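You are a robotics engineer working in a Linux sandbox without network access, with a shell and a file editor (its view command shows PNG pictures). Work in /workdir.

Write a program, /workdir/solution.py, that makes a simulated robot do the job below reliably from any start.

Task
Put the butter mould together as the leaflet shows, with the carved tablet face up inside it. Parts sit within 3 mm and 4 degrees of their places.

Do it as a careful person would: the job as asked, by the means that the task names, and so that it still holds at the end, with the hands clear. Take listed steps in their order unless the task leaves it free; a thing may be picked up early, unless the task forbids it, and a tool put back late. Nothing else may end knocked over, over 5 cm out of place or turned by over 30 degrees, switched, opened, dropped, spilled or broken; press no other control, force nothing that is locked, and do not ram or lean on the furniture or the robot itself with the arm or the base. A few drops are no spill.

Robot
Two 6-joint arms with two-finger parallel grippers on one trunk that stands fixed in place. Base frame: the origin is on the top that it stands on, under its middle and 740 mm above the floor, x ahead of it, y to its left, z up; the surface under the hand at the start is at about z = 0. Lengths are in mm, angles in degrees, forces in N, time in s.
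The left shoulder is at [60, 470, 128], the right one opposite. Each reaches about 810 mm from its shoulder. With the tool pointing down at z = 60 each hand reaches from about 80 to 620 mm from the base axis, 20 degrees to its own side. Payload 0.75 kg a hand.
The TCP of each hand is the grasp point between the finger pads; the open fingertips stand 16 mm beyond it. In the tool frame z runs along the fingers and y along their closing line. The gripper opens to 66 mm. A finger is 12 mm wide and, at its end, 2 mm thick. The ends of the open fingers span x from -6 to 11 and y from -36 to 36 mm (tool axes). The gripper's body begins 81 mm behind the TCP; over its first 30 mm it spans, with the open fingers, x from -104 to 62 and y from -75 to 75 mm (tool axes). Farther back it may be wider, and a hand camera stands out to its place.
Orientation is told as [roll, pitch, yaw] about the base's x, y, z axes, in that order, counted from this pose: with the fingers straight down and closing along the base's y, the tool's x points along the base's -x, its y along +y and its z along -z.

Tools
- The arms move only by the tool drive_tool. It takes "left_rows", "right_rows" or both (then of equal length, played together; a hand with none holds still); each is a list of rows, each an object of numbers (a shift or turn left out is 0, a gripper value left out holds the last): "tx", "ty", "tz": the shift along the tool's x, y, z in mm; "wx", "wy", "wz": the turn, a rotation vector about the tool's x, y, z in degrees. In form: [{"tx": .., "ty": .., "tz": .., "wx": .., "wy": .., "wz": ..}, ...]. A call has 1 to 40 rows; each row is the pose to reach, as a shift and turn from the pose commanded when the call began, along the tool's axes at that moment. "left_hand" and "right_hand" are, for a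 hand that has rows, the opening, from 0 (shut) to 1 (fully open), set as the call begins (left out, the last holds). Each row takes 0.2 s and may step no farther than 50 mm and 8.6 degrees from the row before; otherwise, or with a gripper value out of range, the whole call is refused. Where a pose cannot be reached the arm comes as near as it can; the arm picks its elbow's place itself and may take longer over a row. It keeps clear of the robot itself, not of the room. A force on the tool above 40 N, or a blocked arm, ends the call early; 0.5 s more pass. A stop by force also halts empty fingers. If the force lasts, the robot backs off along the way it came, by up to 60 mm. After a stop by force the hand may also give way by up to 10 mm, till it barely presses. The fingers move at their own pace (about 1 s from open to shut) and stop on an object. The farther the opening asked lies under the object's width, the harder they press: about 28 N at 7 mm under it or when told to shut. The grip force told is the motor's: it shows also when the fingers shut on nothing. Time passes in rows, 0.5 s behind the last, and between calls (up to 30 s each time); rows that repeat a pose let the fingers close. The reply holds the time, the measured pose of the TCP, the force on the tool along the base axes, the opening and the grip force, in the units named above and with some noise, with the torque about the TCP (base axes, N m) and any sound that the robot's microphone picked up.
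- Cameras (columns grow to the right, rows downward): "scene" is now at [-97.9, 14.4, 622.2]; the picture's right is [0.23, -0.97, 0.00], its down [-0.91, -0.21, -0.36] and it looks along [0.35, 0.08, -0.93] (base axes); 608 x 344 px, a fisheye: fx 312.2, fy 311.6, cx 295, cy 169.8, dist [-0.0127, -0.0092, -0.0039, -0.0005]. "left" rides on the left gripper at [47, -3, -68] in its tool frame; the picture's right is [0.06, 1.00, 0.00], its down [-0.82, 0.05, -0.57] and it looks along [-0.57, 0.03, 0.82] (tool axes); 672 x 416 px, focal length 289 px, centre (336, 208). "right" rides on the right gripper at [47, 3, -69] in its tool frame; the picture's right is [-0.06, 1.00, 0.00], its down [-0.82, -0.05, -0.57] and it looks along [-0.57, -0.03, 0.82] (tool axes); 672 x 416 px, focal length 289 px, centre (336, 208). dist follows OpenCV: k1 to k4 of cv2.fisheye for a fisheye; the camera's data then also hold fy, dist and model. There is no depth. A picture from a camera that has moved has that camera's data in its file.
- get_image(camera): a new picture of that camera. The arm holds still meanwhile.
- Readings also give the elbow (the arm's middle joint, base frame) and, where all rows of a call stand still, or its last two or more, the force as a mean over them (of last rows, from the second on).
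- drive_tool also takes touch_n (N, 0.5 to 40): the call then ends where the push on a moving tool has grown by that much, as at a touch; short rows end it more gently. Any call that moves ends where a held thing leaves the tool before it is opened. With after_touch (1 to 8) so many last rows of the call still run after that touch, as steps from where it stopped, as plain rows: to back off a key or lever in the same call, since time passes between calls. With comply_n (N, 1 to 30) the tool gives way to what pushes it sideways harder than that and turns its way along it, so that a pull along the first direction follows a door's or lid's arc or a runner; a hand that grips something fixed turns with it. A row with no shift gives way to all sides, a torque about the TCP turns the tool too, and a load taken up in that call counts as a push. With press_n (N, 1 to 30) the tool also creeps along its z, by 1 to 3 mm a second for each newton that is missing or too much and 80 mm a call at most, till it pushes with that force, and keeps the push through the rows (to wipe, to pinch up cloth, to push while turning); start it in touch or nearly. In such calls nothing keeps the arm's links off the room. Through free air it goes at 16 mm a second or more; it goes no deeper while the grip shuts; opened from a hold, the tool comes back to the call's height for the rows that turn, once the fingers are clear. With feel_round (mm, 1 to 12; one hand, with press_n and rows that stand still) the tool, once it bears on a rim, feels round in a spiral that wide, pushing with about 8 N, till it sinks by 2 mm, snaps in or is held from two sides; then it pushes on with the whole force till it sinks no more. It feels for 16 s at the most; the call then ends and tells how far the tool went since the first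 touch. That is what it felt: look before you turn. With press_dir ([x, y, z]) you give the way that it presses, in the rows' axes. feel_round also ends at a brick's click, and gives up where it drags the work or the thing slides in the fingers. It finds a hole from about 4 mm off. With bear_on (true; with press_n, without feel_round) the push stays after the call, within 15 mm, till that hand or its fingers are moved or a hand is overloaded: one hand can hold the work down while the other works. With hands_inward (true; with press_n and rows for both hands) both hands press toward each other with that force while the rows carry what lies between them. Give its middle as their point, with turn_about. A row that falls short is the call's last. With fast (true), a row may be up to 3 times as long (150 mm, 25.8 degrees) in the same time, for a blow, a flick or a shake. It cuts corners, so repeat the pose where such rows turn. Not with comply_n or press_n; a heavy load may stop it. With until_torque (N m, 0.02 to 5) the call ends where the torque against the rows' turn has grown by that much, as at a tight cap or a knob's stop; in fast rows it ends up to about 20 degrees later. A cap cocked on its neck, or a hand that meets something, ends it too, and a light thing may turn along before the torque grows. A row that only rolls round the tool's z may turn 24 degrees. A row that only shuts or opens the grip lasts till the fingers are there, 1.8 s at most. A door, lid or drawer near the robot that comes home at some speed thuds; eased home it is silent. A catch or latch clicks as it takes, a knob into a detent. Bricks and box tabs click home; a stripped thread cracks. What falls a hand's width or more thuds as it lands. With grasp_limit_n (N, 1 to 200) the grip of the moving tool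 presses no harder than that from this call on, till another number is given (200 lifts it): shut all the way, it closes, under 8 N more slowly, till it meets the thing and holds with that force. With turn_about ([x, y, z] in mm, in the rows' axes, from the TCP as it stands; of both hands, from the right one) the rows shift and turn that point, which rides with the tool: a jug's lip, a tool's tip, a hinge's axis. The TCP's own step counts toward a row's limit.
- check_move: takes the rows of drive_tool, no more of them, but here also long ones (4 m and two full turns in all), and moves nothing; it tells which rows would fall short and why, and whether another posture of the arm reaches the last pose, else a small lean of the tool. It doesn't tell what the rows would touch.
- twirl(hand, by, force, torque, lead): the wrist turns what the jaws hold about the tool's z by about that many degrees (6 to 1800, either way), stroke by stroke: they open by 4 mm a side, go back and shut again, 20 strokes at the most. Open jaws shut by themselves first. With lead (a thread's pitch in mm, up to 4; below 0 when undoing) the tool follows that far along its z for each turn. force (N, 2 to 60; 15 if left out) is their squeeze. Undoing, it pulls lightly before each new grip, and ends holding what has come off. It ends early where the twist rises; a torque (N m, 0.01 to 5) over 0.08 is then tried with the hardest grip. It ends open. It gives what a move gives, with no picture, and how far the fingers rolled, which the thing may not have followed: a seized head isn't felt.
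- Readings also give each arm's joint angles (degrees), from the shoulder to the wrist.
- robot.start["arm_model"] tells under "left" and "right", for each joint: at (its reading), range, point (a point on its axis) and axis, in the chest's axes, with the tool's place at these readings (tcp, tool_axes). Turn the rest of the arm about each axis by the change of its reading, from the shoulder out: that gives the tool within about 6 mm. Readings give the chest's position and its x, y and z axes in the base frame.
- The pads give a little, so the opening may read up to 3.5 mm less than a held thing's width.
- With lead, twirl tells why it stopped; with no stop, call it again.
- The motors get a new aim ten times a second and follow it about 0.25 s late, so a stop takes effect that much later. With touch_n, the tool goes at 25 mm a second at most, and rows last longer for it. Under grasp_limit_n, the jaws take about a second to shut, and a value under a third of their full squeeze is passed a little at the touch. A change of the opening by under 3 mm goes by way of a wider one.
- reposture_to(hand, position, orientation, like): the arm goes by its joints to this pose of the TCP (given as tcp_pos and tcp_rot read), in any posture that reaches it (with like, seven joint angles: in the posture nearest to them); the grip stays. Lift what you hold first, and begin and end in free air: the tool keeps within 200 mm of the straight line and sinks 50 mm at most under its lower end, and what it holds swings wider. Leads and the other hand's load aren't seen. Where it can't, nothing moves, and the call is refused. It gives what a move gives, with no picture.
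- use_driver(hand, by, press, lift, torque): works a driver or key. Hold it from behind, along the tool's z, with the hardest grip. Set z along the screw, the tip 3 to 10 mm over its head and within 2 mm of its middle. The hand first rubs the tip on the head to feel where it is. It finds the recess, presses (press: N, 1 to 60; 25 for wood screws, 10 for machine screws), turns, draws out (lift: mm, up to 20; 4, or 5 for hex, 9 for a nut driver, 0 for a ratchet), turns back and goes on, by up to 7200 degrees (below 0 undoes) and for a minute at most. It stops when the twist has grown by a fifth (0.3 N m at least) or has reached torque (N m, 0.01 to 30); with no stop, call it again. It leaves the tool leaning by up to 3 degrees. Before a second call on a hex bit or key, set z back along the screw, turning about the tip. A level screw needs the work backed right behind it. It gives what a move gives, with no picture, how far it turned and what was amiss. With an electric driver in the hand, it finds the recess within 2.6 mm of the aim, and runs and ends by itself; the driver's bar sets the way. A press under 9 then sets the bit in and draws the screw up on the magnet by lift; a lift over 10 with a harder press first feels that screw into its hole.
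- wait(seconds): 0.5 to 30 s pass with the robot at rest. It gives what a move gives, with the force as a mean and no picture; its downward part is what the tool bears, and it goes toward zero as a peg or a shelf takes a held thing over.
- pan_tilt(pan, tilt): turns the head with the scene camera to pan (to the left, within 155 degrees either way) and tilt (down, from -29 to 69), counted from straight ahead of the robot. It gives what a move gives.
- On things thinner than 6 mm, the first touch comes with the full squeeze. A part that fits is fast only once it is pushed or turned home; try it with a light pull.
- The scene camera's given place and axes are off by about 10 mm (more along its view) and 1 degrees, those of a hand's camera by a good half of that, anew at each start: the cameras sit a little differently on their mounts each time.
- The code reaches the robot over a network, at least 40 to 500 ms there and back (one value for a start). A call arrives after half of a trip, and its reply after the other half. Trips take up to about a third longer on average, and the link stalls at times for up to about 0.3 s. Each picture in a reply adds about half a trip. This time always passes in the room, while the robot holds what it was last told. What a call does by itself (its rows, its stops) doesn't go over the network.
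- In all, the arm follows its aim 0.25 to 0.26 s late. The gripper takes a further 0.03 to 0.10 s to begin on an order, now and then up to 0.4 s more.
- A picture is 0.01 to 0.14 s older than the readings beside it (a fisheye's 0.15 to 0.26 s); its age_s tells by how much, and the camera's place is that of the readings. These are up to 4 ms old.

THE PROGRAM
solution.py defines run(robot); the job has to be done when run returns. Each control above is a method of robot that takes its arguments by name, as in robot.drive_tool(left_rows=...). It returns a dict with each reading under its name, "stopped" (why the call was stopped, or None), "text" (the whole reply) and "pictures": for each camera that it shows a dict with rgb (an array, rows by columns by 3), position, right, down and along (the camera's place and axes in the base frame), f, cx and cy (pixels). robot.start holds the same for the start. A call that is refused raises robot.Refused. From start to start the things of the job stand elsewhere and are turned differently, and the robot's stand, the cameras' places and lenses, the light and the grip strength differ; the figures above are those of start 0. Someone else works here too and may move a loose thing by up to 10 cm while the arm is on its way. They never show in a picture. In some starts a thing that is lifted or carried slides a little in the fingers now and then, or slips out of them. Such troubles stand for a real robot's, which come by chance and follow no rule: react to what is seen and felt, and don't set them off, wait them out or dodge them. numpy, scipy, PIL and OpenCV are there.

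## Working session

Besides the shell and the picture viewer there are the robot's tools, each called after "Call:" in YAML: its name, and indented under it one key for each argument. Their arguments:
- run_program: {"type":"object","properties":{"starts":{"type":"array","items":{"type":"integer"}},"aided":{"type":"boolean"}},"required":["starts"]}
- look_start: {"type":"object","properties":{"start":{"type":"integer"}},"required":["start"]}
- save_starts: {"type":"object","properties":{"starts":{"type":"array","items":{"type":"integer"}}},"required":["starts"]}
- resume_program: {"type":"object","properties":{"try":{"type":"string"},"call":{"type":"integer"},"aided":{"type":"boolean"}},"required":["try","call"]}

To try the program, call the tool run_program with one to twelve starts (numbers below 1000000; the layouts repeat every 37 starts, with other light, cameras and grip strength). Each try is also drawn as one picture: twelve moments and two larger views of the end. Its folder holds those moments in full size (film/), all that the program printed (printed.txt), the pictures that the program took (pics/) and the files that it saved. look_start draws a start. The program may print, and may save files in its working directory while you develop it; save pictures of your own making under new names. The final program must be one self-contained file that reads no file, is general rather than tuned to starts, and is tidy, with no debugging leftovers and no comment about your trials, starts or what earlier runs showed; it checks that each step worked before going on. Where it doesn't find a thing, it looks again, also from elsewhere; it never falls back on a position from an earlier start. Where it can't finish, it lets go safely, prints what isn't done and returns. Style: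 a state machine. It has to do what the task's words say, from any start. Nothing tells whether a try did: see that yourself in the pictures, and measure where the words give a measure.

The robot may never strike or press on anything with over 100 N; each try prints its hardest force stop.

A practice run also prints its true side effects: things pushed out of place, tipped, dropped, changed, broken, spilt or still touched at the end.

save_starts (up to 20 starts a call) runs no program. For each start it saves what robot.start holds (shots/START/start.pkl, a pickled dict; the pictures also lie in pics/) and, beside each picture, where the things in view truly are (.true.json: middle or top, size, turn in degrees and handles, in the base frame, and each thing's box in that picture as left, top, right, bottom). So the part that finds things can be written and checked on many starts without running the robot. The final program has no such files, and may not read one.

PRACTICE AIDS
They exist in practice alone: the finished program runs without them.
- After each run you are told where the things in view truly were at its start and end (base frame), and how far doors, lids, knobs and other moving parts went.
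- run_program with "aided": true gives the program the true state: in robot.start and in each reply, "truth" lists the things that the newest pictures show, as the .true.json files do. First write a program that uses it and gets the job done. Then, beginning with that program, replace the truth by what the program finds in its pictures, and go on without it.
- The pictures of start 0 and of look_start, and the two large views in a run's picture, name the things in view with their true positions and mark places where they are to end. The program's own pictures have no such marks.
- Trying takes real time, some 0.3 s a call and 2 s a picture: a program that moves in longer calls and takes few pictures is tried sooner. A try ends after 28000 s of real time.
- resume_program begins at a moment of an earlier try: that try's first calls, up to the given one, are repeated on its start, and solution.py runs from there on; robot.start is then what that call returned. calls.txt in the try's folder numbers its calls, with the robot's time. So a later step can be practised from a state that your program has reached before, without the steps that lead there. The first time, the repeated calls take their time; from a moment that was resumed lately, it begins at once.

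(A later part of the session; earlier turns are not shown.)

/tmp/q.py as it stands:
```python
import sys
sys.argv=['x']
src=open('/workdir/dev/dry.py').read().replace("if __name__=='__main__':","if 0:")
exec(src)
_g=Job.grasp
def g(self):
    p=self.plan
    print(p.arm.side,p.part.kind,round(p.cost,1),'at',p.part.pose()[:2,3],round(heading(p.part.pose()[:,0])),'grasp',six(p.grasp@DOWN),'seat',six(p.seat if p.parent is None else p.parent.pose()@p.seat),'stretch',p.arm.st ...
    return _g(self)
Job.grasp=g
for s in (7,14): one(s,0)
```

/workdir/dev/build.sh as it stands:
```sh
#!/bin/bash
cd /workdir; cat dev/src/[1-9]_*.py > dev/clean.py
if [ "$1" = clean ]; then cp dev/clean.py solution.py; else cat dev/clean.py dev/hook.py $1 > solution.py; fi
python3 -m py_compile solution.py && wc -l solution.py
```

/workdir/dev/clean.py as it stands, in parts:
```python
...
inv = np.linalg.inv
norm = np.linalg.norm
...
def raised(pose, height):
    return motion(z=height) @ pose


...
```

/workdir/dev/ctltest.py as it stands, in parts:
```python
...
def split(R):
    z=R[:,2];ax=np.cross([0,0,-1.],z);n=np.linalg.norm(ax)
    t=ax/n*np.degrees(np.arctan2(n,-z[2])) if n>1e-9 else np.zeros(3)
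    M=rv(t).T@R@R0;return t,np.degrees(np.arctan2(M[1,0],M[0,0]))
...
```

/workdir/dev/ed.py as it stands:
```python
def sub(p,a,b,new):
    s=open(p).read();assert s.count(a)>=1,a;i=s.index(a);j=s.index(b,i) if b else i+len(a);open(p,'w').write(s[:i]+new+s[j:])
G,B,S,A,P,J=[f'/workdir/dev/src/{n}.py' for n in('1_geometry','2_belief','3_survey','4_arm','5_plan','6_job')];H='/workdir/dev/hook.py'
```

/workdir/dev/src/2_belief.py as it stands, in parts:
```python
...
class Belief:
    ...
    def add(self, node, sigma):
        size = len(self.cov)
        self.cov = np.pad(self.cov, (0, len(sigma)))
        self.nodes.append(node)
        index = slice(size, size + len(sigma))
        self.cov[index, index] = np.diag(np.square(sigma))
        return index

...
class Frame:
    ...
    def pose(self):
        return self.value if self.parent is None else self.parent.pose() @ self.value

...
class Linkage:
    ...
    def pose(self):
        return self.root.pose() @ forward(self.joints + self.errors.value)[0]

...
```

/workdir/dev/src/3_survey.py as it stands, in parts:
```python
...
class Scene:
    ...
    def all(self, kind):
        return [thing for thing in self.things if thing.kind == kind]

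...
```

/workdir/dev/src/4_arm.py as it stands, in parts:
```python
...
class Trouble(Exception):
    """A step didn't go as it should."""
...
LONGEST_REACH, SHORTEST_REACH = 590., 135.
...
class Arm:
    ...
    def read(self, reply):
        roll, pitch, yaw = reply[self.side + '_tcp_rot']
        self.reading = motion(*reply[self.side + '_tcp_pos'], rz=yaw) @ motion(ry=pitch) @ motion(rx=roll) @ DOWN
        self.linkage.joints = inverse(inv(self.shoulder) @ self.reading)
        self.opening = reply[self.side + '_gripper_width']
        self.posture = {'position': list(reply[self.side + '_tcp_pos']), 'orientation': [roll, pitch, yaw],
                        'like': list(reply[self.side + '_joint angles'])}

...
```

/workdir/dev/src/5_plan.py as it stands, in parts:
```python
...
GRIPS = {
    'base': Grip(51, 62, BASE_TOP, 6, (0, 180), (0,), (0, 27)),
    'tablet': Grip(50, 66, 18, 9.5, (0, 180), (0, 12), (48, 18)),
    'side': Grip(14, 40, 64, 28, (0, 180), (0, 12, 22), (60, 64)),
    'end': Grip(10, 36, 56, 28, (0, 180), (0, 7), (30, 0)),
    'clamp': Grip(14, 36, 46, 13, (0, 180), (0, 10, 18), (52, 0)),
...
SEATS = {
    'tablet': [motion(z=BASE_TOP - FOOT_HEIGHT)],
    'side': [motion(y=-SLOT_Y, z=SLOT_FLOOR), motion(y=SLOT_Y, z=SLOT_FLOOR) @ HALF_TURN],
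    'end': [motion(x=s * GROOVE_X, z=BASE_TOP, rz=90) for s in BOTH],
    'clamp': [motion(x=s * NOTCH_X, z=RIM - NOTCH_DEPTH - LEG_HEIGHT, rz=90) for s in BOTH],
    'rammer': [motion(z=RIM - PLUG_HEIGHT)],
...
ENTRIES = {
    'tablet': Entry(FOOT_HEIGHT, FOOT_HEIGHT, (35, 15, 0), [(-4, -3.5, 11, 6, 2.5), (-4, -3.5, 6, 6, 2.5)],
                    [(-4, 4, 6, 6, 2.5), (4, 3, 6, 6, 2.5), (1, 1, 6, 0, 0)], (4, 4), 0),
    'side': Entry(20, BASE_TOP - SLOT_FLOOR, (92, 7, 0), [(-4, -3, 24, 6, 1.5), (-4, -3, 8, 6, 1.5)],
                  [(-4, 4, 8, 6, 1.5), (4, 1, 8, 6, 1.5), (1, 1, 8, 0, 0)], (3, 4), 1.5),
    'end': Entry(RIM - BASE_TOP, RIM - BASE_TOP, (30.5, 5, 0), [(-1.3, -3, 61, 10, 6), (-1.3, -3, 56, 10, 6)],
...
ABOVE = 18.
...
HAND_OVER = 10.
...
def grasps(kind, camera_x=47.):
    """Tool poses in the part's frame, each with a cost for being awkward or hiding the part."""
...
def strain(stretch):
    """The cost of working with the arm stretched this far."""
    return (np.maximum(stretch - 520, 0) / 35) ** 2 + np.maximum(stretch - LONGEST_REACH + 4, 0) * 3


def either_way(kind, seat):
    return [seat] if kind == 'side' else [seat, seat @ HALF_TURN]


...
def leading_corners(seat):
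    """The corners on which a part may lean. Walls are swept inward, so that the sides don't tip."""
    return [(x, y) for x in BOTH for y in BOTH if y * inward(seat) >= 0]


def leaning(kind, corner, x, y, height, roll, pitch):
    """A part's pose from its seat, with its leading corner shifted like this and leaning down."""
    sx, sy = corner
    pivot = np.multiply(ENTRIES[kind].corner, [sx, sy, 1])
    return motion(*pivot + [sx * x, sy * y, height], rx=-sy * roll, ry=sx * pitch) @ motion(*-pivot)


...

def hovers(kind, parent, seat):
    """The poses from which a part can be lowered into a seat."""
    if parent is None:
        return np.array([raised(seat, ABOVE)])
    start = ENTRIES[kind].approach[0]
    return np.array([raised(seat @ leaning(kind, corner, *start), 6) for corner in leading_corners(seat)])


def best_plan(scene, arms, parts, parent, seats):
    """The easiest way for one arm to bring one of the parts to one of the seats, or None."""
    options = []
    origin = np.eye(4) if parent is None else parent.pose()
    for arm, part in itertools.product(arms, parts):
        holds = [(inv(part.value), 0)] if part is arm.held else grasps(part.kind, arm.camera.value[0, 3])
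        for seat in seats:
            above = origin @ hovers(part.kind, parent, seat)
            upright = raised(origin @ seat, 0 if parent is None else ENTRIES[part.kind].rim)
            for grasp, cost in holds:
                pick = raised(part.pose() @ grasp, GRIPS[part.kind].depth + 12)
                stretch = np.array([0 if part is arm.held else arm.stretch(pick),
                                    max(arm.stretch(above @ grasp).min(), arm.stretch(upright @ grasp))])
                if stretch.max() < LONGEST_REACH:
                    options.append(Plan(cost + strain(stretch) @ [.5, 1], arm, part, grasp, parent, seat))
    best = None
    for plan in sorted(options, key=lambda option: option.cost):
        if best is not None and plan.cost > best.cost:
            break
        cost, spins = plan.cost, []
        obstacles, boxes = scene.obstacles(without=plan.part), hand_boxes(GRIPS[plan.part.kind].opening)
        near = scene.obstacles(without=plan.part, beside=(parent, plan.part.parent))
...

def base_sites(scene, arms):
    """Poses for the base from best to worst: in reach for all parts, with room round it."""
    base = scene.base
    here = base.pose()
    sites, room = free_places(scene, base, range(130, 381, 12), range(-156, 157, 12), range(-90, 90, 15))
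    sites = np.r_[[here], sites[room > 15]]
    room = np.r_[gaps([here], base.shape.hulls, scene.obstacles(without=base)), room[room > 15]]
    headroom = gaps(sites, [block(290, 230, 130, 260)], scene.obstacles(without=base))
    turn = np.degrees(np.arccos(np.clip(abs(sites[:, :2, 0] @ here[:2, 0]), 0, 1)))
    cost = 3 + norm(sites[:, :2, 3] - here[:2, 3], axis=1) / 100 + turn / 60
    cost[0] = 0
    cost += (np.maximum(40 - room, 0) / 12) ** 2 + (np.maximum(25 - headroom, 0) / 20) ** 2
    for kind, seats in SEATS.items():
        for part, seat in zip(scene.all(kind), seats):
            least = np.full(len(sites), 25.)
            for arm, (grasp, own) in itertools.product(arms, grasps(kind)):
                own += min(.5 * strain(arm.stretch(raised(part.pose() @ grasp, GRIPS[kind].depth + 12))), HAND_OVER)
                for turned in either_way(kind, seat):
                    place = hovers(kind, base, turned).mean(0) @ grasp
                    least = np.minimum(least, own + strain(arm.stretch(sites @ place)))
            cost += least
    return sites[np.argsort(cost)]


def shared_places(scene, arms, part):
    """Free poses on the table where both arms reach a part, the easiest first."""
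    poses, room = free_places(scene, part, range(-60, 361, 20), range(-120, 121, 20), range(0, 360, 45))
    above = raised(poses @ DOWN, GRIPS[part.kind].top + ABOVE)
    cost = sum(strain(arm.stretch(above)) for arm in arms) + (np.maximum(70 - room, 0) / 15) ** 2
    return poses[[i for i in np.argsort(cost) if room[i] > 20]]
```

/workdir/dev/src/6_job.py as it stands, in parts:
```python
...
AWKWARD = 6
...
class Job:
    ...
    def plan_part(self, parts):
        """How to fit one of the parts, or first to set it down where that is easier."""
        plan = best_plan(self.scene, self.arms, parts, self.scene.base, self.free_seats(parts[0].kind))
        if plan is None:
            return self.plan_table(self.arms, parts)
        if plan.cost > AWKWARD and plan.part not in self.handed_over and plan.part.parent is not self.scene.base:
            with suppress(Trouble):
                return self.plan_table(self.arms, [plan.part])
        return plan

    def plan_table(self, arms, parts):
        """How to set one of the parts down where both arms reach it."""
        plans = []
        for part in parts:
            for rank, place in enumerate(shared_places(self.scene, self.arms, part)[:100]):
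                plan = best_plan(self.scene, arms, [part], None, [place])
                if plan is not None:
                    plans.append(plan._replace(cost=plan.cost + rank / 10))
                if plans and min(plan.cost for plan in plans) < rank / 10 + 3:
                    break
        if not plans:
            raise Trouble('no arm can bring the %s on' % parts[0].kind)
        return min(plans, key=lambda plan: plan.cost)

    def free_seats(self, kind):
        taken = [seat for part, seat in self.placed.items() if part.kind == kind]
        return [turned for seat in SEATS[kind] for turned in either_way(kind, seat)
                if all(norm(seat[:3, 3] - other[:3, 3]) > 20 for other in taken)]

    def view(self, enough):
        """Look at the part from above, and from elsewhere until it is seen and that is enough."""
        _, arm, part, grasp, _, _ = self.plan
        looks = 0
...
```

```bash
cd /workdir; python3 - <<'E'
exec(open('/workdir/dev/ed.py').read())
def rep(p,a,b):
    s=open(p).read();assert s.count(a)==1,(s.count(a),a);open(p,'w').write(s.replace(a,b))
sub(P,"    for kind, seats in SEATS.items():\n        for part, seat in zip","    return sites[np.argsort(cost)]",'''    for kind, seats in SEATS.items():
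        costs = np.array([[fitting_cost(arms, part, seat, sites) for seat in seats] for part in scene.all(kind)])
        cost += np.minimum(np.trace(costs), np.trace(costs[::-1]))
''')
rep(P,'''def base_sites(scene, arms):''','''def fitting_cost(arms, part, seat, sites):
    """The least cost of bringing a part to a seat, for each site of the base."""
    least = np.full(len(sites), 25.)
    above = [hovers(part.kind, True, turned).mean(0) for turned in either_way(part.kind, seat)]
    for arm, (grasp, own) in itertools.product(arms, grasps(part.kind)):
        own += min(.5 * strain(arm.stretch(raised(part.pose() @ grasp, GRIPS[part.kind].depth + 12))), HAND_OVER)
        for place in above:
            least = np.minimum(least, own + strain(arm.stretch(sites @ (place @ grasp))))
    return least


def base_sites(scene, arms):''')
sub(P,"def hovers(","def best_plan",'''def hovers(kind, seat):
    """The leaning poses from which a part can be lowered into a seat."""
    start = ENTRIES[kind].approach[0]
    return np.array([raised(seat @ leaning(kind, corner, *start), 6) for corner in leading_corners(seat)])


''')
rep(P,"hovers(part.kind, True, turned)","hovers(part.kind, turned)")
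sub(P,"        holds = [(inv(part.value), 0)]","                if stretch.max() < LONGEST_REACH:",'''        held = part.parent is arm.tool
        holds = [(inv(part.value), 0)] if held else grasps(part.kind, arm.camera.value[0, 3])
        for seat in seats:
            upright = raised(origin @ seat, ABOVE if parent is None else ENTRIES[part.kind].rim)
            above = upright if parent is None else origin @ hovers(part.kind, seat)
            for grasp, cost in holds:
                pick = raised(part.pose() @ grasp, GRIPS[part.kind].depth + 12)
                stretch = np.array([0 if held else arm.stretch(pick),
                                    max(arm.stretch(above @ grasp).min(), arm.stretch(upright @ grasp))])
''')
sub(J,"        if plan.cost > AWKWARD and","    def free_seats",'''        if plan.cost > AWKWARD and plan.part not in self.handed_over and plan.part.parent is not self.scene.base:
            with suppress(Trouble):
                return min(plan, self.plan_table(self.arms, [plan.part]), key=lambda plan: plan.cost)
        return plan

    def plan_table(self, arms, parts):
        """How to set one of the parts down where it can be taken on easily."""
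        plans = []
        for part in parts:
            for rank, place in enumerate(shared_places(self.scene, self.arms, part)[:100]):
                plan = best_plan(self.scene, arms, [part], None, [place])
                if plan is not None:
                    plans.append(plan._replace(cost=plan.cost + self.onward_cost(part, place) + rank / 20))
                if plans and min(plan.cost for plan in plans) < rank / 10 + AWKWARD:
                    break
        if not plans:
            raise Trouble('no arm can bring the %s on' % parts[0].kind)
        return min(plans, key=lambda plan: plan.cost)

    def onward_cost(self, part, place):
        """What it would cost to fit a part from a place on the table."""
        now, part.parent, part.value = (part.parent, part.value), None, place
        plan = best_plan(self.scene, self.arms, [part], self.scene.base, self.free_seats(part.kind))
        part.parent, part.value = now
        return 2 * HAND_OVER if plan is None else plan.cost

''')
rep(J,"for seat in SEATS[kind] for turned","for seat in SEATS.get(kind, ()) for turned")
E
sed -i 's/for s in (7,14): one(s,0)/import time\nfor s in (7,14,28): t=time.time();one(s,0);print(time.time()-t)/' /tmp/q.py; OMP_NUM_THREADS=1 python3 /tmp/q.py | grep -v "end\|ramm" 
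```

```text
right tablet 1.0 at [ 225. -429.] -91 grasp [-9.  0. 24.  0.  0.  0.] seat [226. -44.  21.   0.   0.  35.] stretch 198.0 465.0 108.0 34.0
left side 2.2 at [207. 229.] -87 grasp [-20.   0.  52.   0.  -8.   0.] seat [ 207.  -17.   19.    0.    0. -145.] stretch 273.0 516.0 38.0 79.0
left side 1.9 at [151. 227.] -87 grasp [-20.   0.  52.   0.  -8.   0.] seat [ 80.  80.   0.   0.  -0. 180.] stretch 251.0 414.0 24.0 104.0
right side 3.5 at [80. 80.] -180 grasp [-20.   0.  52.   0.  -8.   0.] seat [245. -71.  19.   0.   0.  35.] stretch 567.0 424.0 -98.0 36.0
right clamp 0.9 at [ 376. -499.] 62 grasp [ 15.  -0.  49.   0.  -0. 180.] seat [165. -86.  53.   0.   0. 125.] stretch 345.0 443.0 115.0 131.0
right clamp 1.4 at [ 319. -241.] -171 grasp [   5.   -0.   48.   25.   -0. -178.] seat [287.  -2.  53.   0.   0. 125.] stretch 405.0 524.0 25.0 110.0
22.003819942474365
left base 0.2 at [375. 175.] -117 grasp [ -3.   0.  37.   0.  -0. 180.] seat [358. 108.   0.   0.   0. 180.] stretch 444.0 483.0 -106.0 -50.0
left tablet 0.7 at [163. 136.] -33 grasp [-9.  0. 24.  0.  0.  0.] seat [358. 108.  21.   0.   0.   0.] stretch 356.0 478.0 -41.0 -51.0
left side 1.7 at [258. 460.] -86 grasp [-20.   0.  52.   0.  -8.   0.] seat [358. 141.  19.   0.   0. 180.] stretch 236.0 497.0 102.0 138.0
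left side 1.7 at [314. 464.] 94 grasp [-20.   0.  52.   0.  -8.   0.] seat [358.  75.  19.   0.   0.   0.] stretch 292.0 489.0 -111.0 -60.0
left clamp 1.1 at [213. -33.] -51 grasp [-15.   0.  49.   0.   0.   0.] seat [284. 108.  53.   0.   0. -90.] stretch 526.0 448.0 -23.0 33.0
right clamp 0.9 at [ 239. -150.] 54 grasp [-15.   0.  49.   0.   0.   0.] seat [160. -20.   0.   0.   0.  90.] stretch 372.0 462.0 7.0 -13.0
left clamp 1.3 at [160. -20.] 90 grasp [ 15.  -0.  49.   0.  -0. 180.] seat [432. 108.  53.   0.   0.  90.] stretch 500.0 537.0 12.0 47.0
14 OK bT0 t1 s2 s2 e0 e1 c1 cT1 c1 r3 | 
19.86140012741089
left base 0.6 at [367.  16.] 147 grasp [ -1.   0.  37.  13.  -0. 180.] seat [286.  24.   0.   0.   0.  90.] stretch 534.0 488.0 -25.0 30.0
right tablet 0.8 at [ 221. -207.] 90 grasp [-11.   0.  25.   0.  -8.   0.] seat [286.  24.  21.   0.   0.  90.] stretch 292.0 521.0 -41.0 -28.0
left side 1.8 at [183. 328.] -125 grasp [-20.   0.  52.   0.  -8.   0.] seat [253.  24.  19.   0.   0. -90.] stretch 223.0 465.0 96.0 28.0
left side 2.1 at [229. 296.] -125 grasp [ 20.  -0.  52.  13.  -0. 180.] seat [319.  24.  19.   0.   0.  90.] stretch 286.0 496.0 -116.0 35.0
right clamp 1.0 at [ 236. -304.] 157 grasp [ 15.  -0.  49.   0.  -0. 180.] seat [286. -50.  53.   0.   0. 180.] stretch 265.0 501.0 70.0 63.0
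left clamp 1.1 at [148. -38.] 48 grasp [-6.  0. 49.  0.  8.  0.] seat [286.  98.  53.   0.   0.   0.] stretch 516.0 479.0 -124.0 -55.0
18.322250843048096
```

```bash
cd /workdir; dev/build.sh clean; grep -n "open(\|dev/" solution.py
```

```text
1816 solution.py
```

Call:
run_program:
  starts: [74,75,76,77,78,79,80,81,82,83,84,85]

```text
start 74: the program ran to its end; ended at 701 s after 301 calls; force stops 0; side effects: none; picture: runs/025_start74/film.png
truly, at the start (base frame, mm): butter mould base middle [297.0, 110.0, 14.0], turned -104.0 degrees; carved tablet middle [380.0, -364.0, 9.0], turned 150.0 degrees; grooved side middle [114.0, 252.0, 38.0], turned -90.0 degrees; end board middle [452.0, 433.0, 34.0], turned -127.0 degrees; wooden clamp middle [141.0, 74.0, 23.0], turned 169.0 degrees; grooved side middle [170.0, 252.0, 38.0], turned -90.0 degrees; end board middle [395.0, 356.0, 34.0], turned -127.0 degrees; wooden clamp middle [201.0, -287.0, 23.0], turned -108.0 degrees; butter rammer middle [206.0, -155.0, 32.0], turned 164.0 degrees; end holder middle [423.0, 394.0, 8.0], turned -127.0 degrees; side holder middle [142.0, 252.0, 8.0], turned -90.0 degrees
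truly, at the end (base frame, mm): butter mould base middle [272.0, 20.0, 14.0], turned -106.0 degrees; carved tablet middle [272.0, 20.0, 30.0], turned -106.0 degrees; grooved side middle [304.0, 11.0, 51.0], turned 74.0 degrees; end board middle [286.0, 72.0, 55.0], turned 164.0 degrees; wooden clamp middle [292.0, 91.0, 76.0], turned -106.0 degrees; grooved side middle [240.0, 28.0, 51.0], turned -106.0 degrees; end board middle [257.0, -33.0, 55.0], turned 164.0 degrees; wooden clamp middle [252.0, -52.0, 76.0], turned -106.0 degrees; butter rammer middle [271.0, 19.0, 97.0], turned -106.0 degrees; end holder middle [422.0, 395.0, 8.0], turned -127.0 degrees; side holder middle [142.0, 254.0, 8.0], turned -90.0 degrees
The butter mould is together.

start 75: the program ran to its end; ended at 791 s after 335 calls; force stops 0; side effects: none; picture: runs/025_start75/film.png
truly, at the start (base frame, mm): butter mould base middle [214.0, 55.0, 14.0], turned -51.0 degrees; carved tablet middle [307.0, -358.0, 9.0], turned -112.0 degrees; grooved side middle [155.0, 311.0, 38.0], turned -95.0 degrees; end board middle [310.0, 417.0, 34.0], turned -79.0 degrees; wooden clamp middle [177.0, -126.0, 23.0], turned -88.0 degrees; grooved side middle [211.0, 306.0, 38.0], turned -95.0 degrees; end board middle [329.0, 323.0, 34.0], turned -79.0 degrees; wooden clamp middle [269.0, -173.0, 23.0], turned -104.0 degrees; butter rammer middle [187.0, -300.0, 32.0], turned -81.0 degrees; side holder middle [183.0, 309.0, 8.0], turned -95.0 degrees; end holder middle [319.0, 370.0, 8.0], turned -79.0 degrees; leaflet middle [523.0, -6.0, 133.0], turned -98.0 degrees
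truly, at the end (base frame, mm): butter mould base middle [206.0, -5.0, 14.0], turned -14.0 degrees; carved tablet middle [206.0, -4.0, 30.0], turned -14.0 degrees; grooved side middle [198.0, -37.0, 51.0], turned -14.0 degrees; end board middle [258.0, -18.0, 55.0], turned -104.0 degrees; wooden clamp middle [135.0, 14.0, 76.0], turned -14.0 degrees; grooved side middle [215.0, 28.0, 51.0], turned 166.0 degrees; end board middle [154.0, 8.0, 55.0], turned -104.0 degrees; wooden clamp middle [278.0, -23.0, 76.0], turned -14.0 degrees; butter rammer middle [206.0, -5.0, 97.0], turned -14.0 degrees; end holder middle [320.0, 370.0, 8.0], turned -78.0 degrees; side holder middle [183.0, 309.0, 8.0], turned -95.0 degrees
The butter mould is together.

start 76: the program ran to its end; ended at 573 s after 289 calls; force stops 0; side effects: none; picture: runs/025_start76/film.png
truly, at the start (base frame, mm): butter mould base middle [294.0, 122.0, 14.0], turned 110.0 degrees; carved tablet middle [208.0, -68.0, 9.0], turned -32.0 degrees; grooved side middle [233.0, 386.0, 38.0], turned -77.0 degrees; end board middle [439.0, 357.0, 34.0], turned -95.0 degrees; wooden clamp middle [107.0, -180.0, 23.0], turned 161.0 degrees; grooved side middle [288.0, 399.0, 38.0], turned -77.0 degrees; end board middle [431.0, 261.0, 34.0], turned -95.0 degrees; wooden clamp middle [231.0, -239.0, 23.0], turned 14.0 degrees; butter rammer middle [401.0, -56.0, 32.0], turned -3.0 degrees; end holder middle [435.0, 309.0, 8.0], turned -95.0 degrees; side holder middle [260.0, 392.0, 8.0], turned -77.0 degrees; leaflet middle [616.0, 196.0, 133.0], turned -82.0 degrees
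truly, at the end (base frame, mm): butter mould base middle [216.0, 50.0, 14.0], turned 150.0 degrees; carved tablet middle [216.0, 50.0, 30.0], turned -30.0 degrees; grooved side middle [199.0, 21.0, 51.0], turned -30.0 degrees; end board middle [169.0, 78.0, 55.0], turned -120.0 degrees; wooden clamp middle [280.0, 13.0, 76.0], turned 150.0 degrees; grooved side middle [233.0, 78.0, 51.0], turned 150.0 degrees; end board middle [263.0, 23.0, 55.0], turned -120.0 degrees; wooden clamp middle [152.0, 87.0, 76.0], turned -30.0 degrees; butter rammer middle [217.0, 50.0, 97.0], turned -30.0 degrees; side holder middle [260.0, 393.0, 8.0], turned -77.0 degrees; end holder middle [435.0, 310.0, 8.0], turned -94.0 degrees
The butter mould is together.

start 77: the program ran to its end; ended at 705 s after 304 calls; force stops 0; side effects: none; picture: runs/025_start77/film.png
truly, at the start (base frame, mm): butter mould base middle [136.0, -249.0, 14.0], turned 88.0 degrees; carved tablet middle [139.0, 35.0, 9.0], turned 135.0 degrees; grooved side middle [174.0, 230.0, 38.0], turned -74.0 degrees; end board middle [340.0, 238.0, 34.0], turned -55.0 degrees; wooden clamp middle [296.0, -275.0, 23.0], turned 86.0 degrees; grooved side middle [227.0, 246.0, 38.0], turned -74.0 degrees; end board middle [395.0, 159.0, 34.0], turned -55.0 degrees; wooden clamp middle [216.0, -476.0, 23.0], turned 16.0 degrees; butter rammer middle [309.0, -138.0, 32.0], turned -11.0 degrees; end holder middle [368.0, 198.0, 8.0], turned -55.0 degrees; side holder middle [200.0, 238.0, 8.0], turned -74.0 degrees; leaflet middle [598.0, -103.0, 133.0], turned -91.0 degrees
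truly, at the end (base frame, mm): butter mould base middle [332.0, 9.0, 14.0], turned 164.0 degrees; carved tablet middle [332.0, 9.0, 30.0], turned -16.0 degrees; grooved side middle [322.0, -23.0, 51.0], turned -16.0 degrees; end board middle [280.0, 24.0, 55.0], turned -106.0 degrees; wooden clamp middle [261.0, 29.0, 76.0], turned 164.0 degrees; grooved side middle [341.0, 41.0, 51.0], turned 164.0 degrees; end board middle [384.0, -7.0, 55.0], turned -106.0 degrees; wooden clamp middle [403.0, -12.0, 76.0], turned -16.0 degrees; butter rammer middle [331.0, 9.0, 97.0], turned -16.0 degrees; side holder middle [200.0, 239.0, 8.0], turned -73.0 degrees
The butter mould is together.

start 78: the program ran to its end; ended at 694 s after 283 calls; force stops 0; side effects: none; picture: runs/025_start78/film.png
truly, at the start (base frame, mm): butter mould base middle [352.0, 36.0, 14.0], turned -177.0 degrees; carved tablet middle [151.0, 27.0, 9.0], turned 129.0 degrees; grooved side middle [234.0, 275.0, 38.0], turned -80.0 degrees; end board middle [430.0, 380.0, 34.0], turned -115.0 degrees; wooden clamp middle [476.0, -226.0, 23.0], turned -5.0 degrees; grooved side middle [289.0, 285.0, 38.0], turned -80.0 degrees; end board middle [389.0, 293.0, 34.0], turned -115.0 degrees; wooden clamp middle [305.0, -121.0, 23.0], turned -123.0 degrees; butter rammer middle [201.0, -245.0, 32.0], turned 133.0 degrees; side holder middle [262.0, 280.0, 8.0], turned -80.0 degrees; end holder middle [409.0, 337.0, 8.0], turned -115.0 degrees; leaflet middle [619.0, 145.0, 133.0], turned -81.0 degrees
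truly, at the end (base frame, mm): butter mould base middle [352.0, 35.0, 14.0], turned -177.0 degrees; carved tablet middle [352.0, 35.0, 30.0], turned -177.0 degrees; grooved side middle [350.0, 68.0, 51.0], turned -177.0 degrees; end board middle [406.0, 37.0, 55.0], turned 93.0 degrees; wooden clamp middle [278.0, 31.0, 76.0], turned 3.0 degrees; grooved side middle [353.0, 1.0, 51.0], turned 3.0 degrees; end board middle [297.0, 32.0, 55.0], turned -87.0 degrees; wooden clamp middle [425.0, 38.0, 76.0], turned -177.0 degrees; butter rammer middle [353.0, 35.0, 97.0], turned 3.0 degrees; end holder middle [408.0, 338.0, 8.0], turned -115.0 degrees; side holder middle [261.0, 281.0, 8.0], turned -80.0 degrees
The butter mould is together.

start 79: the program ran to its end; ended at 656 s after 280 calls; force stops 0; side effects: none; picture: runs/025_start79/film.png
truly, at the start (base frame, mm): butter mould base middle [214.0, 5.0, 14.0], turned -146.0 degrees; carved tablet middle [332.0, -366.0, 9.0], turned 57.0 degrees; grooved side middle [150.0, 254.0, 38.0], turned -79.0 degrees; end board middle [320.0, 300.0, 34.0], turned -74.0 degrees; wooden clamp middle [219.0, -348.0, 23.0], turned -60.0 degrees; grooved side middle [205.0, 265.0, 38.0], turned -79.0 degrees; end board middle [346.0, 207.0, 34.0], turned -74.0 degrees; wooden clamp middle [285.0, -478.0, 23.0], turned -109.0 degrees; butter rammer middle [403.0, -213.0, 32.0], turned -71.0 degrees; leaflet middle [558.0, 140.0, 133.0], turned -99.0 degrees; end holder middle [333.0, 253.0, 8.0], turned -74.0 degrees; side holder middle [178.0, 260.0, 8.0], turned -79.0 degrees
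truly, at the end (base frame, mm): butter mould base middle [213.0, 0.0, 14.0], turned -147.0 degrees; carved tablet middle [213.0, 1.0, 30.0], turned 33.0 degrees; grooved side middle [231.0, -28.0, 51.0], turned 33.0 degrees; end board middle [167.0, -30.0, 55.0], turned -57.0 degrees; wooden clamp middle [151.0, -40.0, 76.0], turned 33.0 degrees; grooved side middle [194.0, 28.0, 51.0], turned -147.0 degrees; end board middle [258.0, 30.0, 55.0], turned -57.0 degrees; wooden clamp middle [274.0, 41.0, 76.0], turned -147.0 degrees; butter rammer middle [212.0, 1.0, 97.0], turned 33.0 degrees; end holder middle [333.0, 254.0, 8.0], turned -74.0 degrees; side holder middle [177.0, 261.0, 8.0], turned -79.0 degrees
The butter mould is together.

start 80: the program ran to its end; ended at 586 s after 273 calls; force stops 0; side effects: none; picture: runs/025_start80/film.png
truly, at the start (base frame, mm): butter mould base middle [221.0, -11.0, 14.0], turned -115.0 degrees; carved tablet middle [189.0, -218.0, 9.0], turned 2.0 degrees; grooved side middle [188.0, 310.0, 38.0], turned -101.0 degrees; end board middle [426.0, 347.0, 34.0], turned -99.0 degrees; wooden clamp middle [297.0, -351.0, 23.0], turned 63.0 degrees; grooved side middle [243.0, 298.0, 38.0], turned -101.0 degrees; end board middle [411.0, 252.0, 34.0], turned -99.0 degrees; wooden clamp middle [345.0, -480.0, 23.0], turned -10.0 degrees; butter rammer middle [410.0, -31.0, 32.0], turned 145.0 degrees; end holder middle [418.0, 300.0, 8.0], turned -99.0 degrees; side holder middle [216.0, 304.0, 8.0], turned -101.0 degrees; leaflet middle [618.0, 101.0, 133.0], turned -89.0 degrees
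truly, at the end (base frame, mm): butter mould base middle [222.0, -16.0, 14.0], turned -117.0 degrees; carved tablet middle [221.0, -16.0, 30.0], turned 64.0 degrees; grooved side middle [192.0, -2.0, 51.0], turned -116.0 degrees; end board middle [246.0, 32.0, 55.0], turned 153.0 degrees; wooden clamp middle [255.0, 50.0, 76.0], turned 63.0 degrees; grooved side middle [251.0, -31.0, 51.0], turned 63.0 degrees; end board middle [198.0, -65.0, 55.0], turned 153.0 degrees; wooden clamp middle [188.0, -82.0, 76.0], turned 64.0 degrees; butter rammer middle [222.0, -18.0, 97.0], turned -117.0 degrees; side holder middle [215.0, 305.0, 8.0], turned -101.0 degrees; end holder middle [418.0, 300.0, 8.0], turned -99.0 degrees
The butter mould is together.

start 81: the program ran to its end; ended at 679 s after 349 calls; force stops 0; side effects: none; picture: runs/025_start81/film.png
truly, at the start (base frame, mm): butter mould base middle [226.0, -44.0, 14.0], turned -145.0 degrees; carved tablet middle [225.0, -429.0, 9.0], turned -91.0 degrees; grooved side middle [151.0, 226.0, 38.0], turned -87.0 degrees; end board middle [402.0, 296.0, 34.0], turned -89.0 degrees; wooden clamp middle [376.0, -499.0, 23.0], turned -28.0 degrees; grooved side middle [207.0, 229.0, 38.0], turned -87.0 degrees; end board middle [405.0, 200.0, 34.0], turned -89.0 degrees; wooden clamp middle [319.0, -241.0, 23.0], turned 99.0 degrees; butter rammer middle [457.0, -302.0, 32.0], turned -99.0 degrees; leaflet middle [591.0, 10.0, 133.0], turned -96.0 degrees; end holder middle [404.0, 248.0, 8.0], turned -89.0 degrees; side holder middle [179.0, 228.0, 8.0], turned -87.0 degrees
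truly, at the end (base frame, mm): butter mould base middle [207.0, 1.0, 14.0], turned 180.0 degrees; carved tablet middle [207.0, 1.0, 30.0], turned 0.0 degrees; grooved side middle [206.0, -32.0, 51.0], turned 0.0 degrees; end board middle [260.0, 1.0, 55.0], turned -90.0 degrees; wooden clamp middle [280.0, 1.0, 76.0], turned 0.0 degrees; grooved side middle [206.0, 34.0, 51.0], turned 180.0 degrees; end board middle [152.0, 1.0, 55.0], turned -90.0 degrees; wooden clamp middle [132.0, 1.0, 76.0], turned 180.0 degrees; butter rammer middle [206.0, 1.0, 97.0], turned -1.0 degrees; end holder middle [404.0, 249.0, 8.0], turned -89.0 degrees; side holder middle [179.0, 229.0, 8.0], turned -87.0 degrees
The butter mould is together.

start 82: the program ran to its end; ended at 701 s after 334 calls; force stops 0; side effects: none; picture: runs/025_start82/film.png
truly, at the start (base frame, mm): butter mould base middle [160.0, -140.0, 14.0], turned -113.0 degrees; carved tablet middle [162.0, 82.0, 9.0], turned -105.0 degrees; grooved side middle [266.0, 308.0, 38.0], turned -88.0 degrees; end board middle [460.0, 246.0, 34.0], turned -93.0 degrees; wooden clamp middle [412.0, -57.0, 23.0], turned 151.0 degrees; grooved side middle [322.0, 310.0, 38.0], turned -88.0 degrees; end board middle [455.0, 150.0, 34.0], turned -93.0 degrees; wooden clamp middle [258.0, -539.0, 23.0], turned -14.0 degrees; butter rammer middle [383.0, -426.0, 32.0], turned 75.0 degrees; end holder middle [457.0, 198.0, 8.0], turned -93.0 degrees; leaflet middle [632.0, -11.0, 133.0], turned -86.0 degrees; side holder middle [294.0, 309.0, 8.0], turned -88.0 degrees
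truly, at the end (base frame, mm): butter mould base middle [240.0, -31.0, 14.0], turned -135.0 degrees; carved tablet middle [240.0, -31.0, 30.0], turned -135.0 degrees; grooved side middle [217.0, -8.0, 51.0], turned -135.0 degrees; end board middle [202.0, -70.0, 55.0], turned 135.0 degrees; wooden clamp middle [292.0, 21.0, 76.0], turned -135.0 degrees; grooved side middle [263.0, -55.0, 51.0], turned 45.0 degrees; end board middle [279.0, 7.0, 55.0], turned -46.0 degrees; wooden clamp middle [188.0, -83.0, 76.0], turned 45.0 degrees; butter rammer middle [241.0, -31.0, 97.0], turned 44.0 degrees; side holder middle [291.0, 309.0, 8.0], turned -88.0 degrees
The butter mould is together.

start 83: the program ran to its end; ended at 596 s after 285 calls; force stops 0; side effects: none; picture: runs/025_start83/film.png
truly, at the start (base frame, mm): butter mould base middle [316.0, -3.0, 14.0], turned 99.0 degrees; carved tablet middle [133.0, -275.0, 9.0], turned -121.0 degrees; grooved side middle [208.0, 323.0, 38.0], turned -119.0 degrees; end board middle [434.0, 290.0, 34.0], turned -91.0 degrees; wooden clamp middle [97.0, -3.0, 23.0], turned 34.0 degrees; grooved side middle [257.0, 295.0, 38.0], turned -119.0 degrees; end board middle [432.0, 194.0, 34.0], turned -91.0 degrees; wooden clamp middle [328.0, -519.0, 23.0], turned -162.0 degrees; butter rammer middle [407.0, -283.0, 32.0], turned -85.0 degrees; leaflet middle [596.0, -28.0, 133.0], turned -90.0 degrees; end holder middle [433.0, 242.0, 8.0], turned -91.0 degrees; side holder middle [233.0, 309.0, 8.0], turned -119.0 degrees
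truly, at the end (base frame, mm): butter mould base middle [220.0, 13.0, 14.0], turned 121.0 degrees; carved tablet middle [219.0, 13.0, 30.0], turned -59.0 degrees; grooved side middle [191.0, -4.0, 51.0], turned -59.0 degrees; end board middle [192.0, 60.0, 55.0], turned -150.0 degrees; wooden clamp middle [182.0, 76.0, 76.0], turned 120.0 degrees; grooved side middle [248.0, 30.0, 51.0], turned 121.0 degrees; end board middle [248.0, -33.0, 55.0], turned -149.0 degrees; wooden clamp middle [258.0, -50.0, 76.0], turned -59.0 degrees; butter rammer middle [219.0, 13.0, 97.0], turned -60.0 degrees; side holder middle [231.0, 310.0, 8.0], turned -119.0 degrees; end holder middle [433.0, 243.0, 8.0], turned -91.0 degrees
The butter mould is together.

start 84: the program ran to its end; ended at 670 s after 336 calls; force stops 0; side effects: none; picture: runs/025_start84/film.png
truly, at the start (base frame, mm): butter mould base middle [337.0, 46.0, 14.0], turned 178.0 degrees; carved tablet middle [158.0, -320.0, 9.0], turned 144.0 degrees; grooved side middle [166.0, 332.0, 38.0], turned -104.0 degrees; end board middle [465.0, 385.0, 34.0], turned -94.0 degrees; wooden clamp middle [186.0, -148.0, 23.0], turned -55.0 degrees; grooved side middle [220.0, 318.0, 38.0], turned -104.0 degrees; end board middle [457.0, 289.0, 34.0], turned -94.0 degrees; wooden clamp middle [396.0, -241.0, 23.0], turned 85.0 degrees; butter rammer middle [356.0, -135.0, 32.0], turned 142.0 degrees; side holder middle [193.0, 325.0, 8.0], turned -104.0 degrees; end holder middle [461.0, 337.0, 8.0], turned -94.0 degrees; leaflet middle [615.0, 85.0, 133.0], turned -92.0 degrees
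truly, at the end (base frame, mm): butter mould base middle [198.0, 12.0, 14.0], turned 179.0 degrees; carved tablet middle [198.0, 13.0, 30.0], turned 179.0 degrees; grooved side middle [197.0, -21.0, 51.0], turned -1.0 degrees; end board middle [252.0, 11.0, 55.0], turned -91.0 degrees; wooden clamp middle [124.0, 13.0, 76.0], turned -1.0 degrees; grooved side middle [198.0, 45.0, 51.0], turned 179.0 degrees; end board middle [144.0, 14.0, 55.0], turned -91.0 degrees; wooden clamp middle [272.0, 10.0, 76.0], turned -1.0 degrees; butter rammer middle [198.0, 12.0, 97.0], turned 178.0 degrees; side holder middle [191.0, 327.0, 8.0], turned -104.0 degrees; end holder middle [460.0, 338.0, 8.0], turned -94.0 degrees
The butter mould is together.

start 85: the program ran to its end; ended at 771 s after 362 calls; force stops 0; side effects: none; picture: runs/025_start85/film.png
truly, at the start (base frame, mm): butter mould base middle [309.0, -63.0, 14.0], turned -131.0 degrees; carved tablet middle [218.0, -399.0, 9.0], turned -141.0 degrees; grooved side middle [63.0, 184.0, 38.0], turned -52.0 degrees; end board middle [323.0, 314.0, 34.0], turned -119.0 degrees; wooden clamp middle [371.0, -296.0, 23.0], turned -25.0 degrees; grooved side middle [107.0, 219.0, 38.0], turned -52.0 degrees; end board middle [276.0, 230.0, 34.0], turned -119.0 degrees; wooden clamp middle [388.0, -465.0, 23.0], turned 121.0 degrees; butter rammer middle [-2.0, -137.0, 32.0], turned 122.0 degrees; leaflet middle [576.0, -126.0, 133.0], turned -87.0 degrees; end holder middle [299.0, 272.0, 8.0], turned -119.0 degrees; side holder middle [85.0, 201.0, 8.0], turned -52.0 degrees
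truly, at the end (base frame, mm): butter mould base middle [213.0, -11.0, 14.0], turned -180.0 degrees; carved tablet middle [213.0, -11.0, 30.0], turned -180.0 degrees; grooved side middle [213.0, -44.0, 51.0], turned 0.0 degrees; end board middle [267.0, -11.0, 55.0], turned -90.0 degrees; wooden clamp middle [287.0, -10.0, 76.0], turned 0.0 degrees; grooved side middle [213.0, 23.0, 51.0], turned -180.0 degrees; end board middle [158.0, -11.0, 55.0], turned -90.0 degrees; wooden clamp middle [138.0, -11.0, 76.0], turned -180.0 degrees; butter rammer middle [212.0, -10.0, 97.0], turned 180.0 degrees; end holder middle [299.0, 273.0, 8.0], turned -120.0 degrees
The butter mould is together.
```

```bash
cd /workdir; cp solution.py dev/solution_025.py; cp -r dev/src dev/src_025; ls runs/025_start74 runs/025_start74/film | head -40; cat runs/025_start74/printed.txt; tail -3 runs/025_start74/calls.txt; ls runs/025_start74/pics | tail -4
```

```text
runs/025_start74:
calls.txt
film
film.png
pics
printed.txt
solution.py

runs/025_start74/film:
00_0s.png
01_26s.png
02_67s.png
03_104s.png
04_142s.png
05_210s.png
06_283s.png
07_378s.png
08_502s.png
09_566s.png
10_635s.png
11_701s.png
The butter mould is together.
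299 699.0 s drive_tool
300 700.3 s drive_tool
301 700.7 s get_image
342_right.json
342_right.png
345_scene.json
345_scene.png
```

View /workdir/runs/025_start77/film.png

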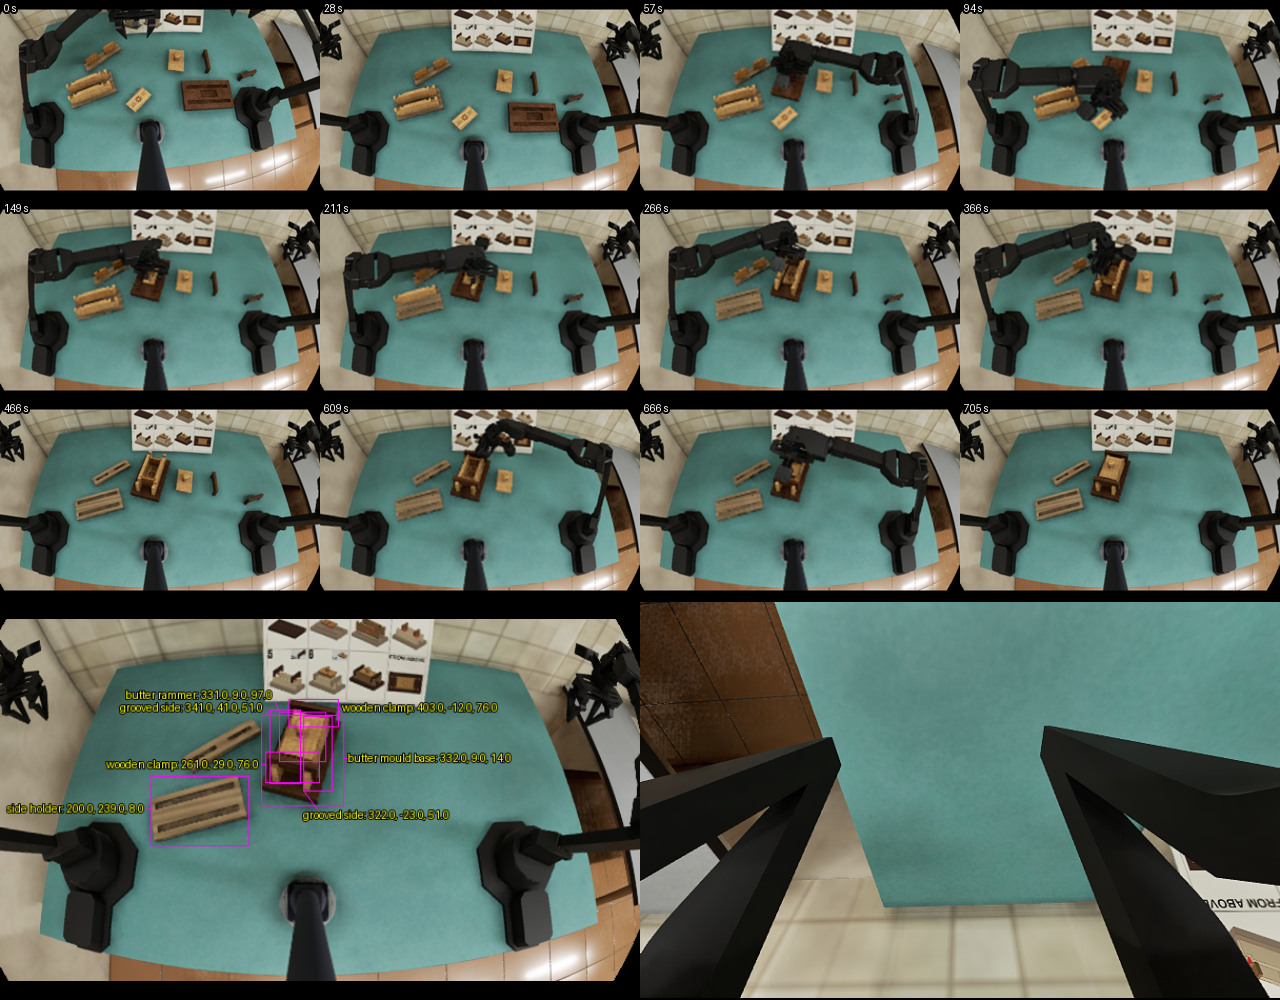

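```bash
cd /workdir; cat > dev/ev.py <<'E'
# rows: start; base x y yaw; then tablet, side, end, clamp, side, end, clamp, rammer as x y z yaw
import sys,numpy as np
K=['tablet','side','end','clamp','side','end','clamp','rammer']
for l in sys.stdin:
    if not l.strip():continue
    p=[np.array(s.split(),float) for s in l.split(';')];n=int(p[0][0]);bx,by,ba=p[1]
    c,s=np.cos(np.radians(ba)),np.sin(np.radians(ba));out=[];seen=set()
    for k,(x,y,z,a) in zip(K,p[2:]):
        u,v=c*(x-bx)+s*(y-by),-s*(x-bx)+c*(y-by)
        su,sv,sz,sa={'tablet':(0,0,30,0),'side':(0,33*np.sign(v),51,0 if v<0 else 180),'end':(54*np.sign(u),0,55,90),'clamp':(74*np.sign(u),0,76,0),'rammer':(0,0,97,0)}[k]
        per=360 if k=='side' else 180
        out.append((np.linalg.norm([u-su,v-sv,z-sz]),abs((a-ba-sa+per/2)%per-per/2),k));seen.add((k,su,sv))
    d=max(out);a=max(out,key=lambda o:o[1])
    print(n,'OK ' if d[0]<=3 and a[1]<=4 and len(seen)==8 else 'BAD',f'worst {d[0]:.1f} mm ({d[2]}), {a[1]:.0f} deg ({a[2]})',' '.join(f'{o[0]:.1f}' for o in out))
E
python3 dev/ev.py <<'E'
74;272 20 -106;272 20 30 -106;304 11 51 74;286 72 55 164;292 91 76 -106;240 28 51 -106;257 -33 55 164;252 -52 76 -106;271 19 97 -106
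75;206 -5 -14;206 -4 30 -14;198 -37 51 -14;258 -18 55 -104;135 14 76 -14;215 28 51 166;154 8 55 -104;278 -23 76 -14;206 -5 97 -14
76;216 50 150;216 50 30 -30;199 21 51 -30;169 78 55 -120;280 13 76 150;233 78 51 150;263 23 55 -120;152 87 76 -30;217 50 97 -30
77;332 9 164;332 9 30 -16;322 -23 51 -16;280 24 55 -106;261 29 76 164;341 41 51 164;384 -7 55 -106;403 -12 76 -16;331 9 97 -16
78;352 35 -177;352 35 30 -177;350 68 51 -177;406 37 55 93;278 31 76 3;353 1 51 3;297 32 55 -87;425 38 76 -177;353 35 97 3
79;213 0 -147;213 1 30 33;231 -28 51 33;167 -30 55 -57;151 -40 76 33;194 28 51 -147;258 30 55 -57;274 41 76 -147;212 1 97 33
80;222 -16 -117;221 -16 30 64;192 -2 51 -116;246 32 55 153;255 50 76 63;251 -31 51 63;198 -65 55 153;188 -82 76 64;222 -18 97 -117
81;207 1 180;207 1 30 0;206 -32 51 0;260 1 55 -90;280 1 76 0;206 34 51 180;152 1 55 -90;132 1 76 180;206 1 97 -1
82;240 -31 -135;240 -31 30 -135;217 -8 51 -135;202 -70 55 135;292 21 76 -135;263 -55 51 45;279 7 55 -46;188 -83 76 45;241 -31 97 44
83;220 13 121;219 13 30 -59;191 -4 51 -59;192 60 55 -150;182 76 76 120;248 30 51 121;248 -33 55 -149;258 -50 76 -59;219 13 97 -60
84;198 12 179;198 13 30 179;197 -21 51 -1;252 11 55 -91;124 13 76 -1;198 45 51 179;144 14 55 -91;272 10 76 -1;198 12 97 178
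85;213 -11 -180;213 -11 30 -180;213 -44 51 0;267 -11 55 -90;287 -10 76 0;213 23 51 -180;158 -11 55 -90;138 -11 76 -180;212 -10 97 180
E
cat > dev/ends.py <<'E'
# montage of the last hand pictures of each try of a run
import sys,glob,cv2,numpy as np
ims=[]
for d in sorted(glob.glob(f'/workdir/runs/{sys.argv[1]}_start*'),key=lambda d:int(d.split('start')[1])):
    f=sorted([p for p in glob.glob(d+'/pics/*.png') if 'scene' not in p],key=lambda p:int(p.split('/')[-1].split('_')[0]))[int(sys.argv[2]) if len(sys.argv)>2 else -1]
    im=cv2.imread(f);im=(255*(im/255.)**.7).astype(np.uint8);im=cv2.resize(im[:330,120:552],(360,275),interpolation=cv2.INTER_AREA)
    cv2.putText(im,d.split('start')[1],(4,20),0,.7,(0,255,255),2);ims.append(im)
while len(ims)%4:ims.append(ims[0]*0)
cv2.imwrite('/workdir/pics/a.png',np.vstack([np.hstack(ims[i:i+4]) for i in range(0,len(ims),4)]))
E
python3 dev/ends.py 025
```

```text
74 OK  worst 1.4 mm (rammer), 0 deg (tablet) 0.0 0.3 0.9 0.4 1.1 1.1 1.0 1.4
75 OK  worst 1.4 mm (side), 0 deg (tablet) 1.0 0.0 0.4 1.4 1.4 0.4 0.2 0.0
76 OK  worst 1.0 mm (end), 0 deg (tablet) 0.0 0.7 1.0 0.1 0.8 0.2 0.1 1.0
77 OK  worst 1.1 mm (end), 0 deg (tablet) 0.0 0.9 0.1 0.4 0.3 1.1 0.6 1.0
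78 OK  worst 1.3 mm (side), 0 deg (tablet) 0.0 0.3 0.8 0.2 1.3 1.1 1.3 1.0
79 OK  worst 1.4 mm (rammer), 0 deg (tablet) 1.0 0.3 0.9 0.3 1.1 0.7 1.3 1.4
80 OK  worst 2.0 mm (rammer), 1 deg (tablet) 1.0 1.1 0.5 0.6 0.4 1.0 0.4 2.0
81 OK  worst 1.0 mm (side), 1 deg (rammer) 0.0 1.0 1.0 1.0 1.0 1.0 1.0 1.0
82 OK  worst 1.0 mm (rammer), 1 deg (end) 0.0 0.5 0.8 0.5 0.7 0.8 0.5 1.0
83 OK  worst 1.0 mm (rammer), 1 deg (end) 1.0 0.7 0.7 0.4 0.3 0.3 0.4 1.0
84 OK  worst 1.1 mm (end), 1 deg (rammer) 1.0 0.4 0.1 0.3 0.6 1.1 0.7 0.0
85 OK  worst 1.4 mm (rammer), 0 deg (tablet) 0.0 0.0 0.0 1.0 1.0 1.0 1.0 1.4
```

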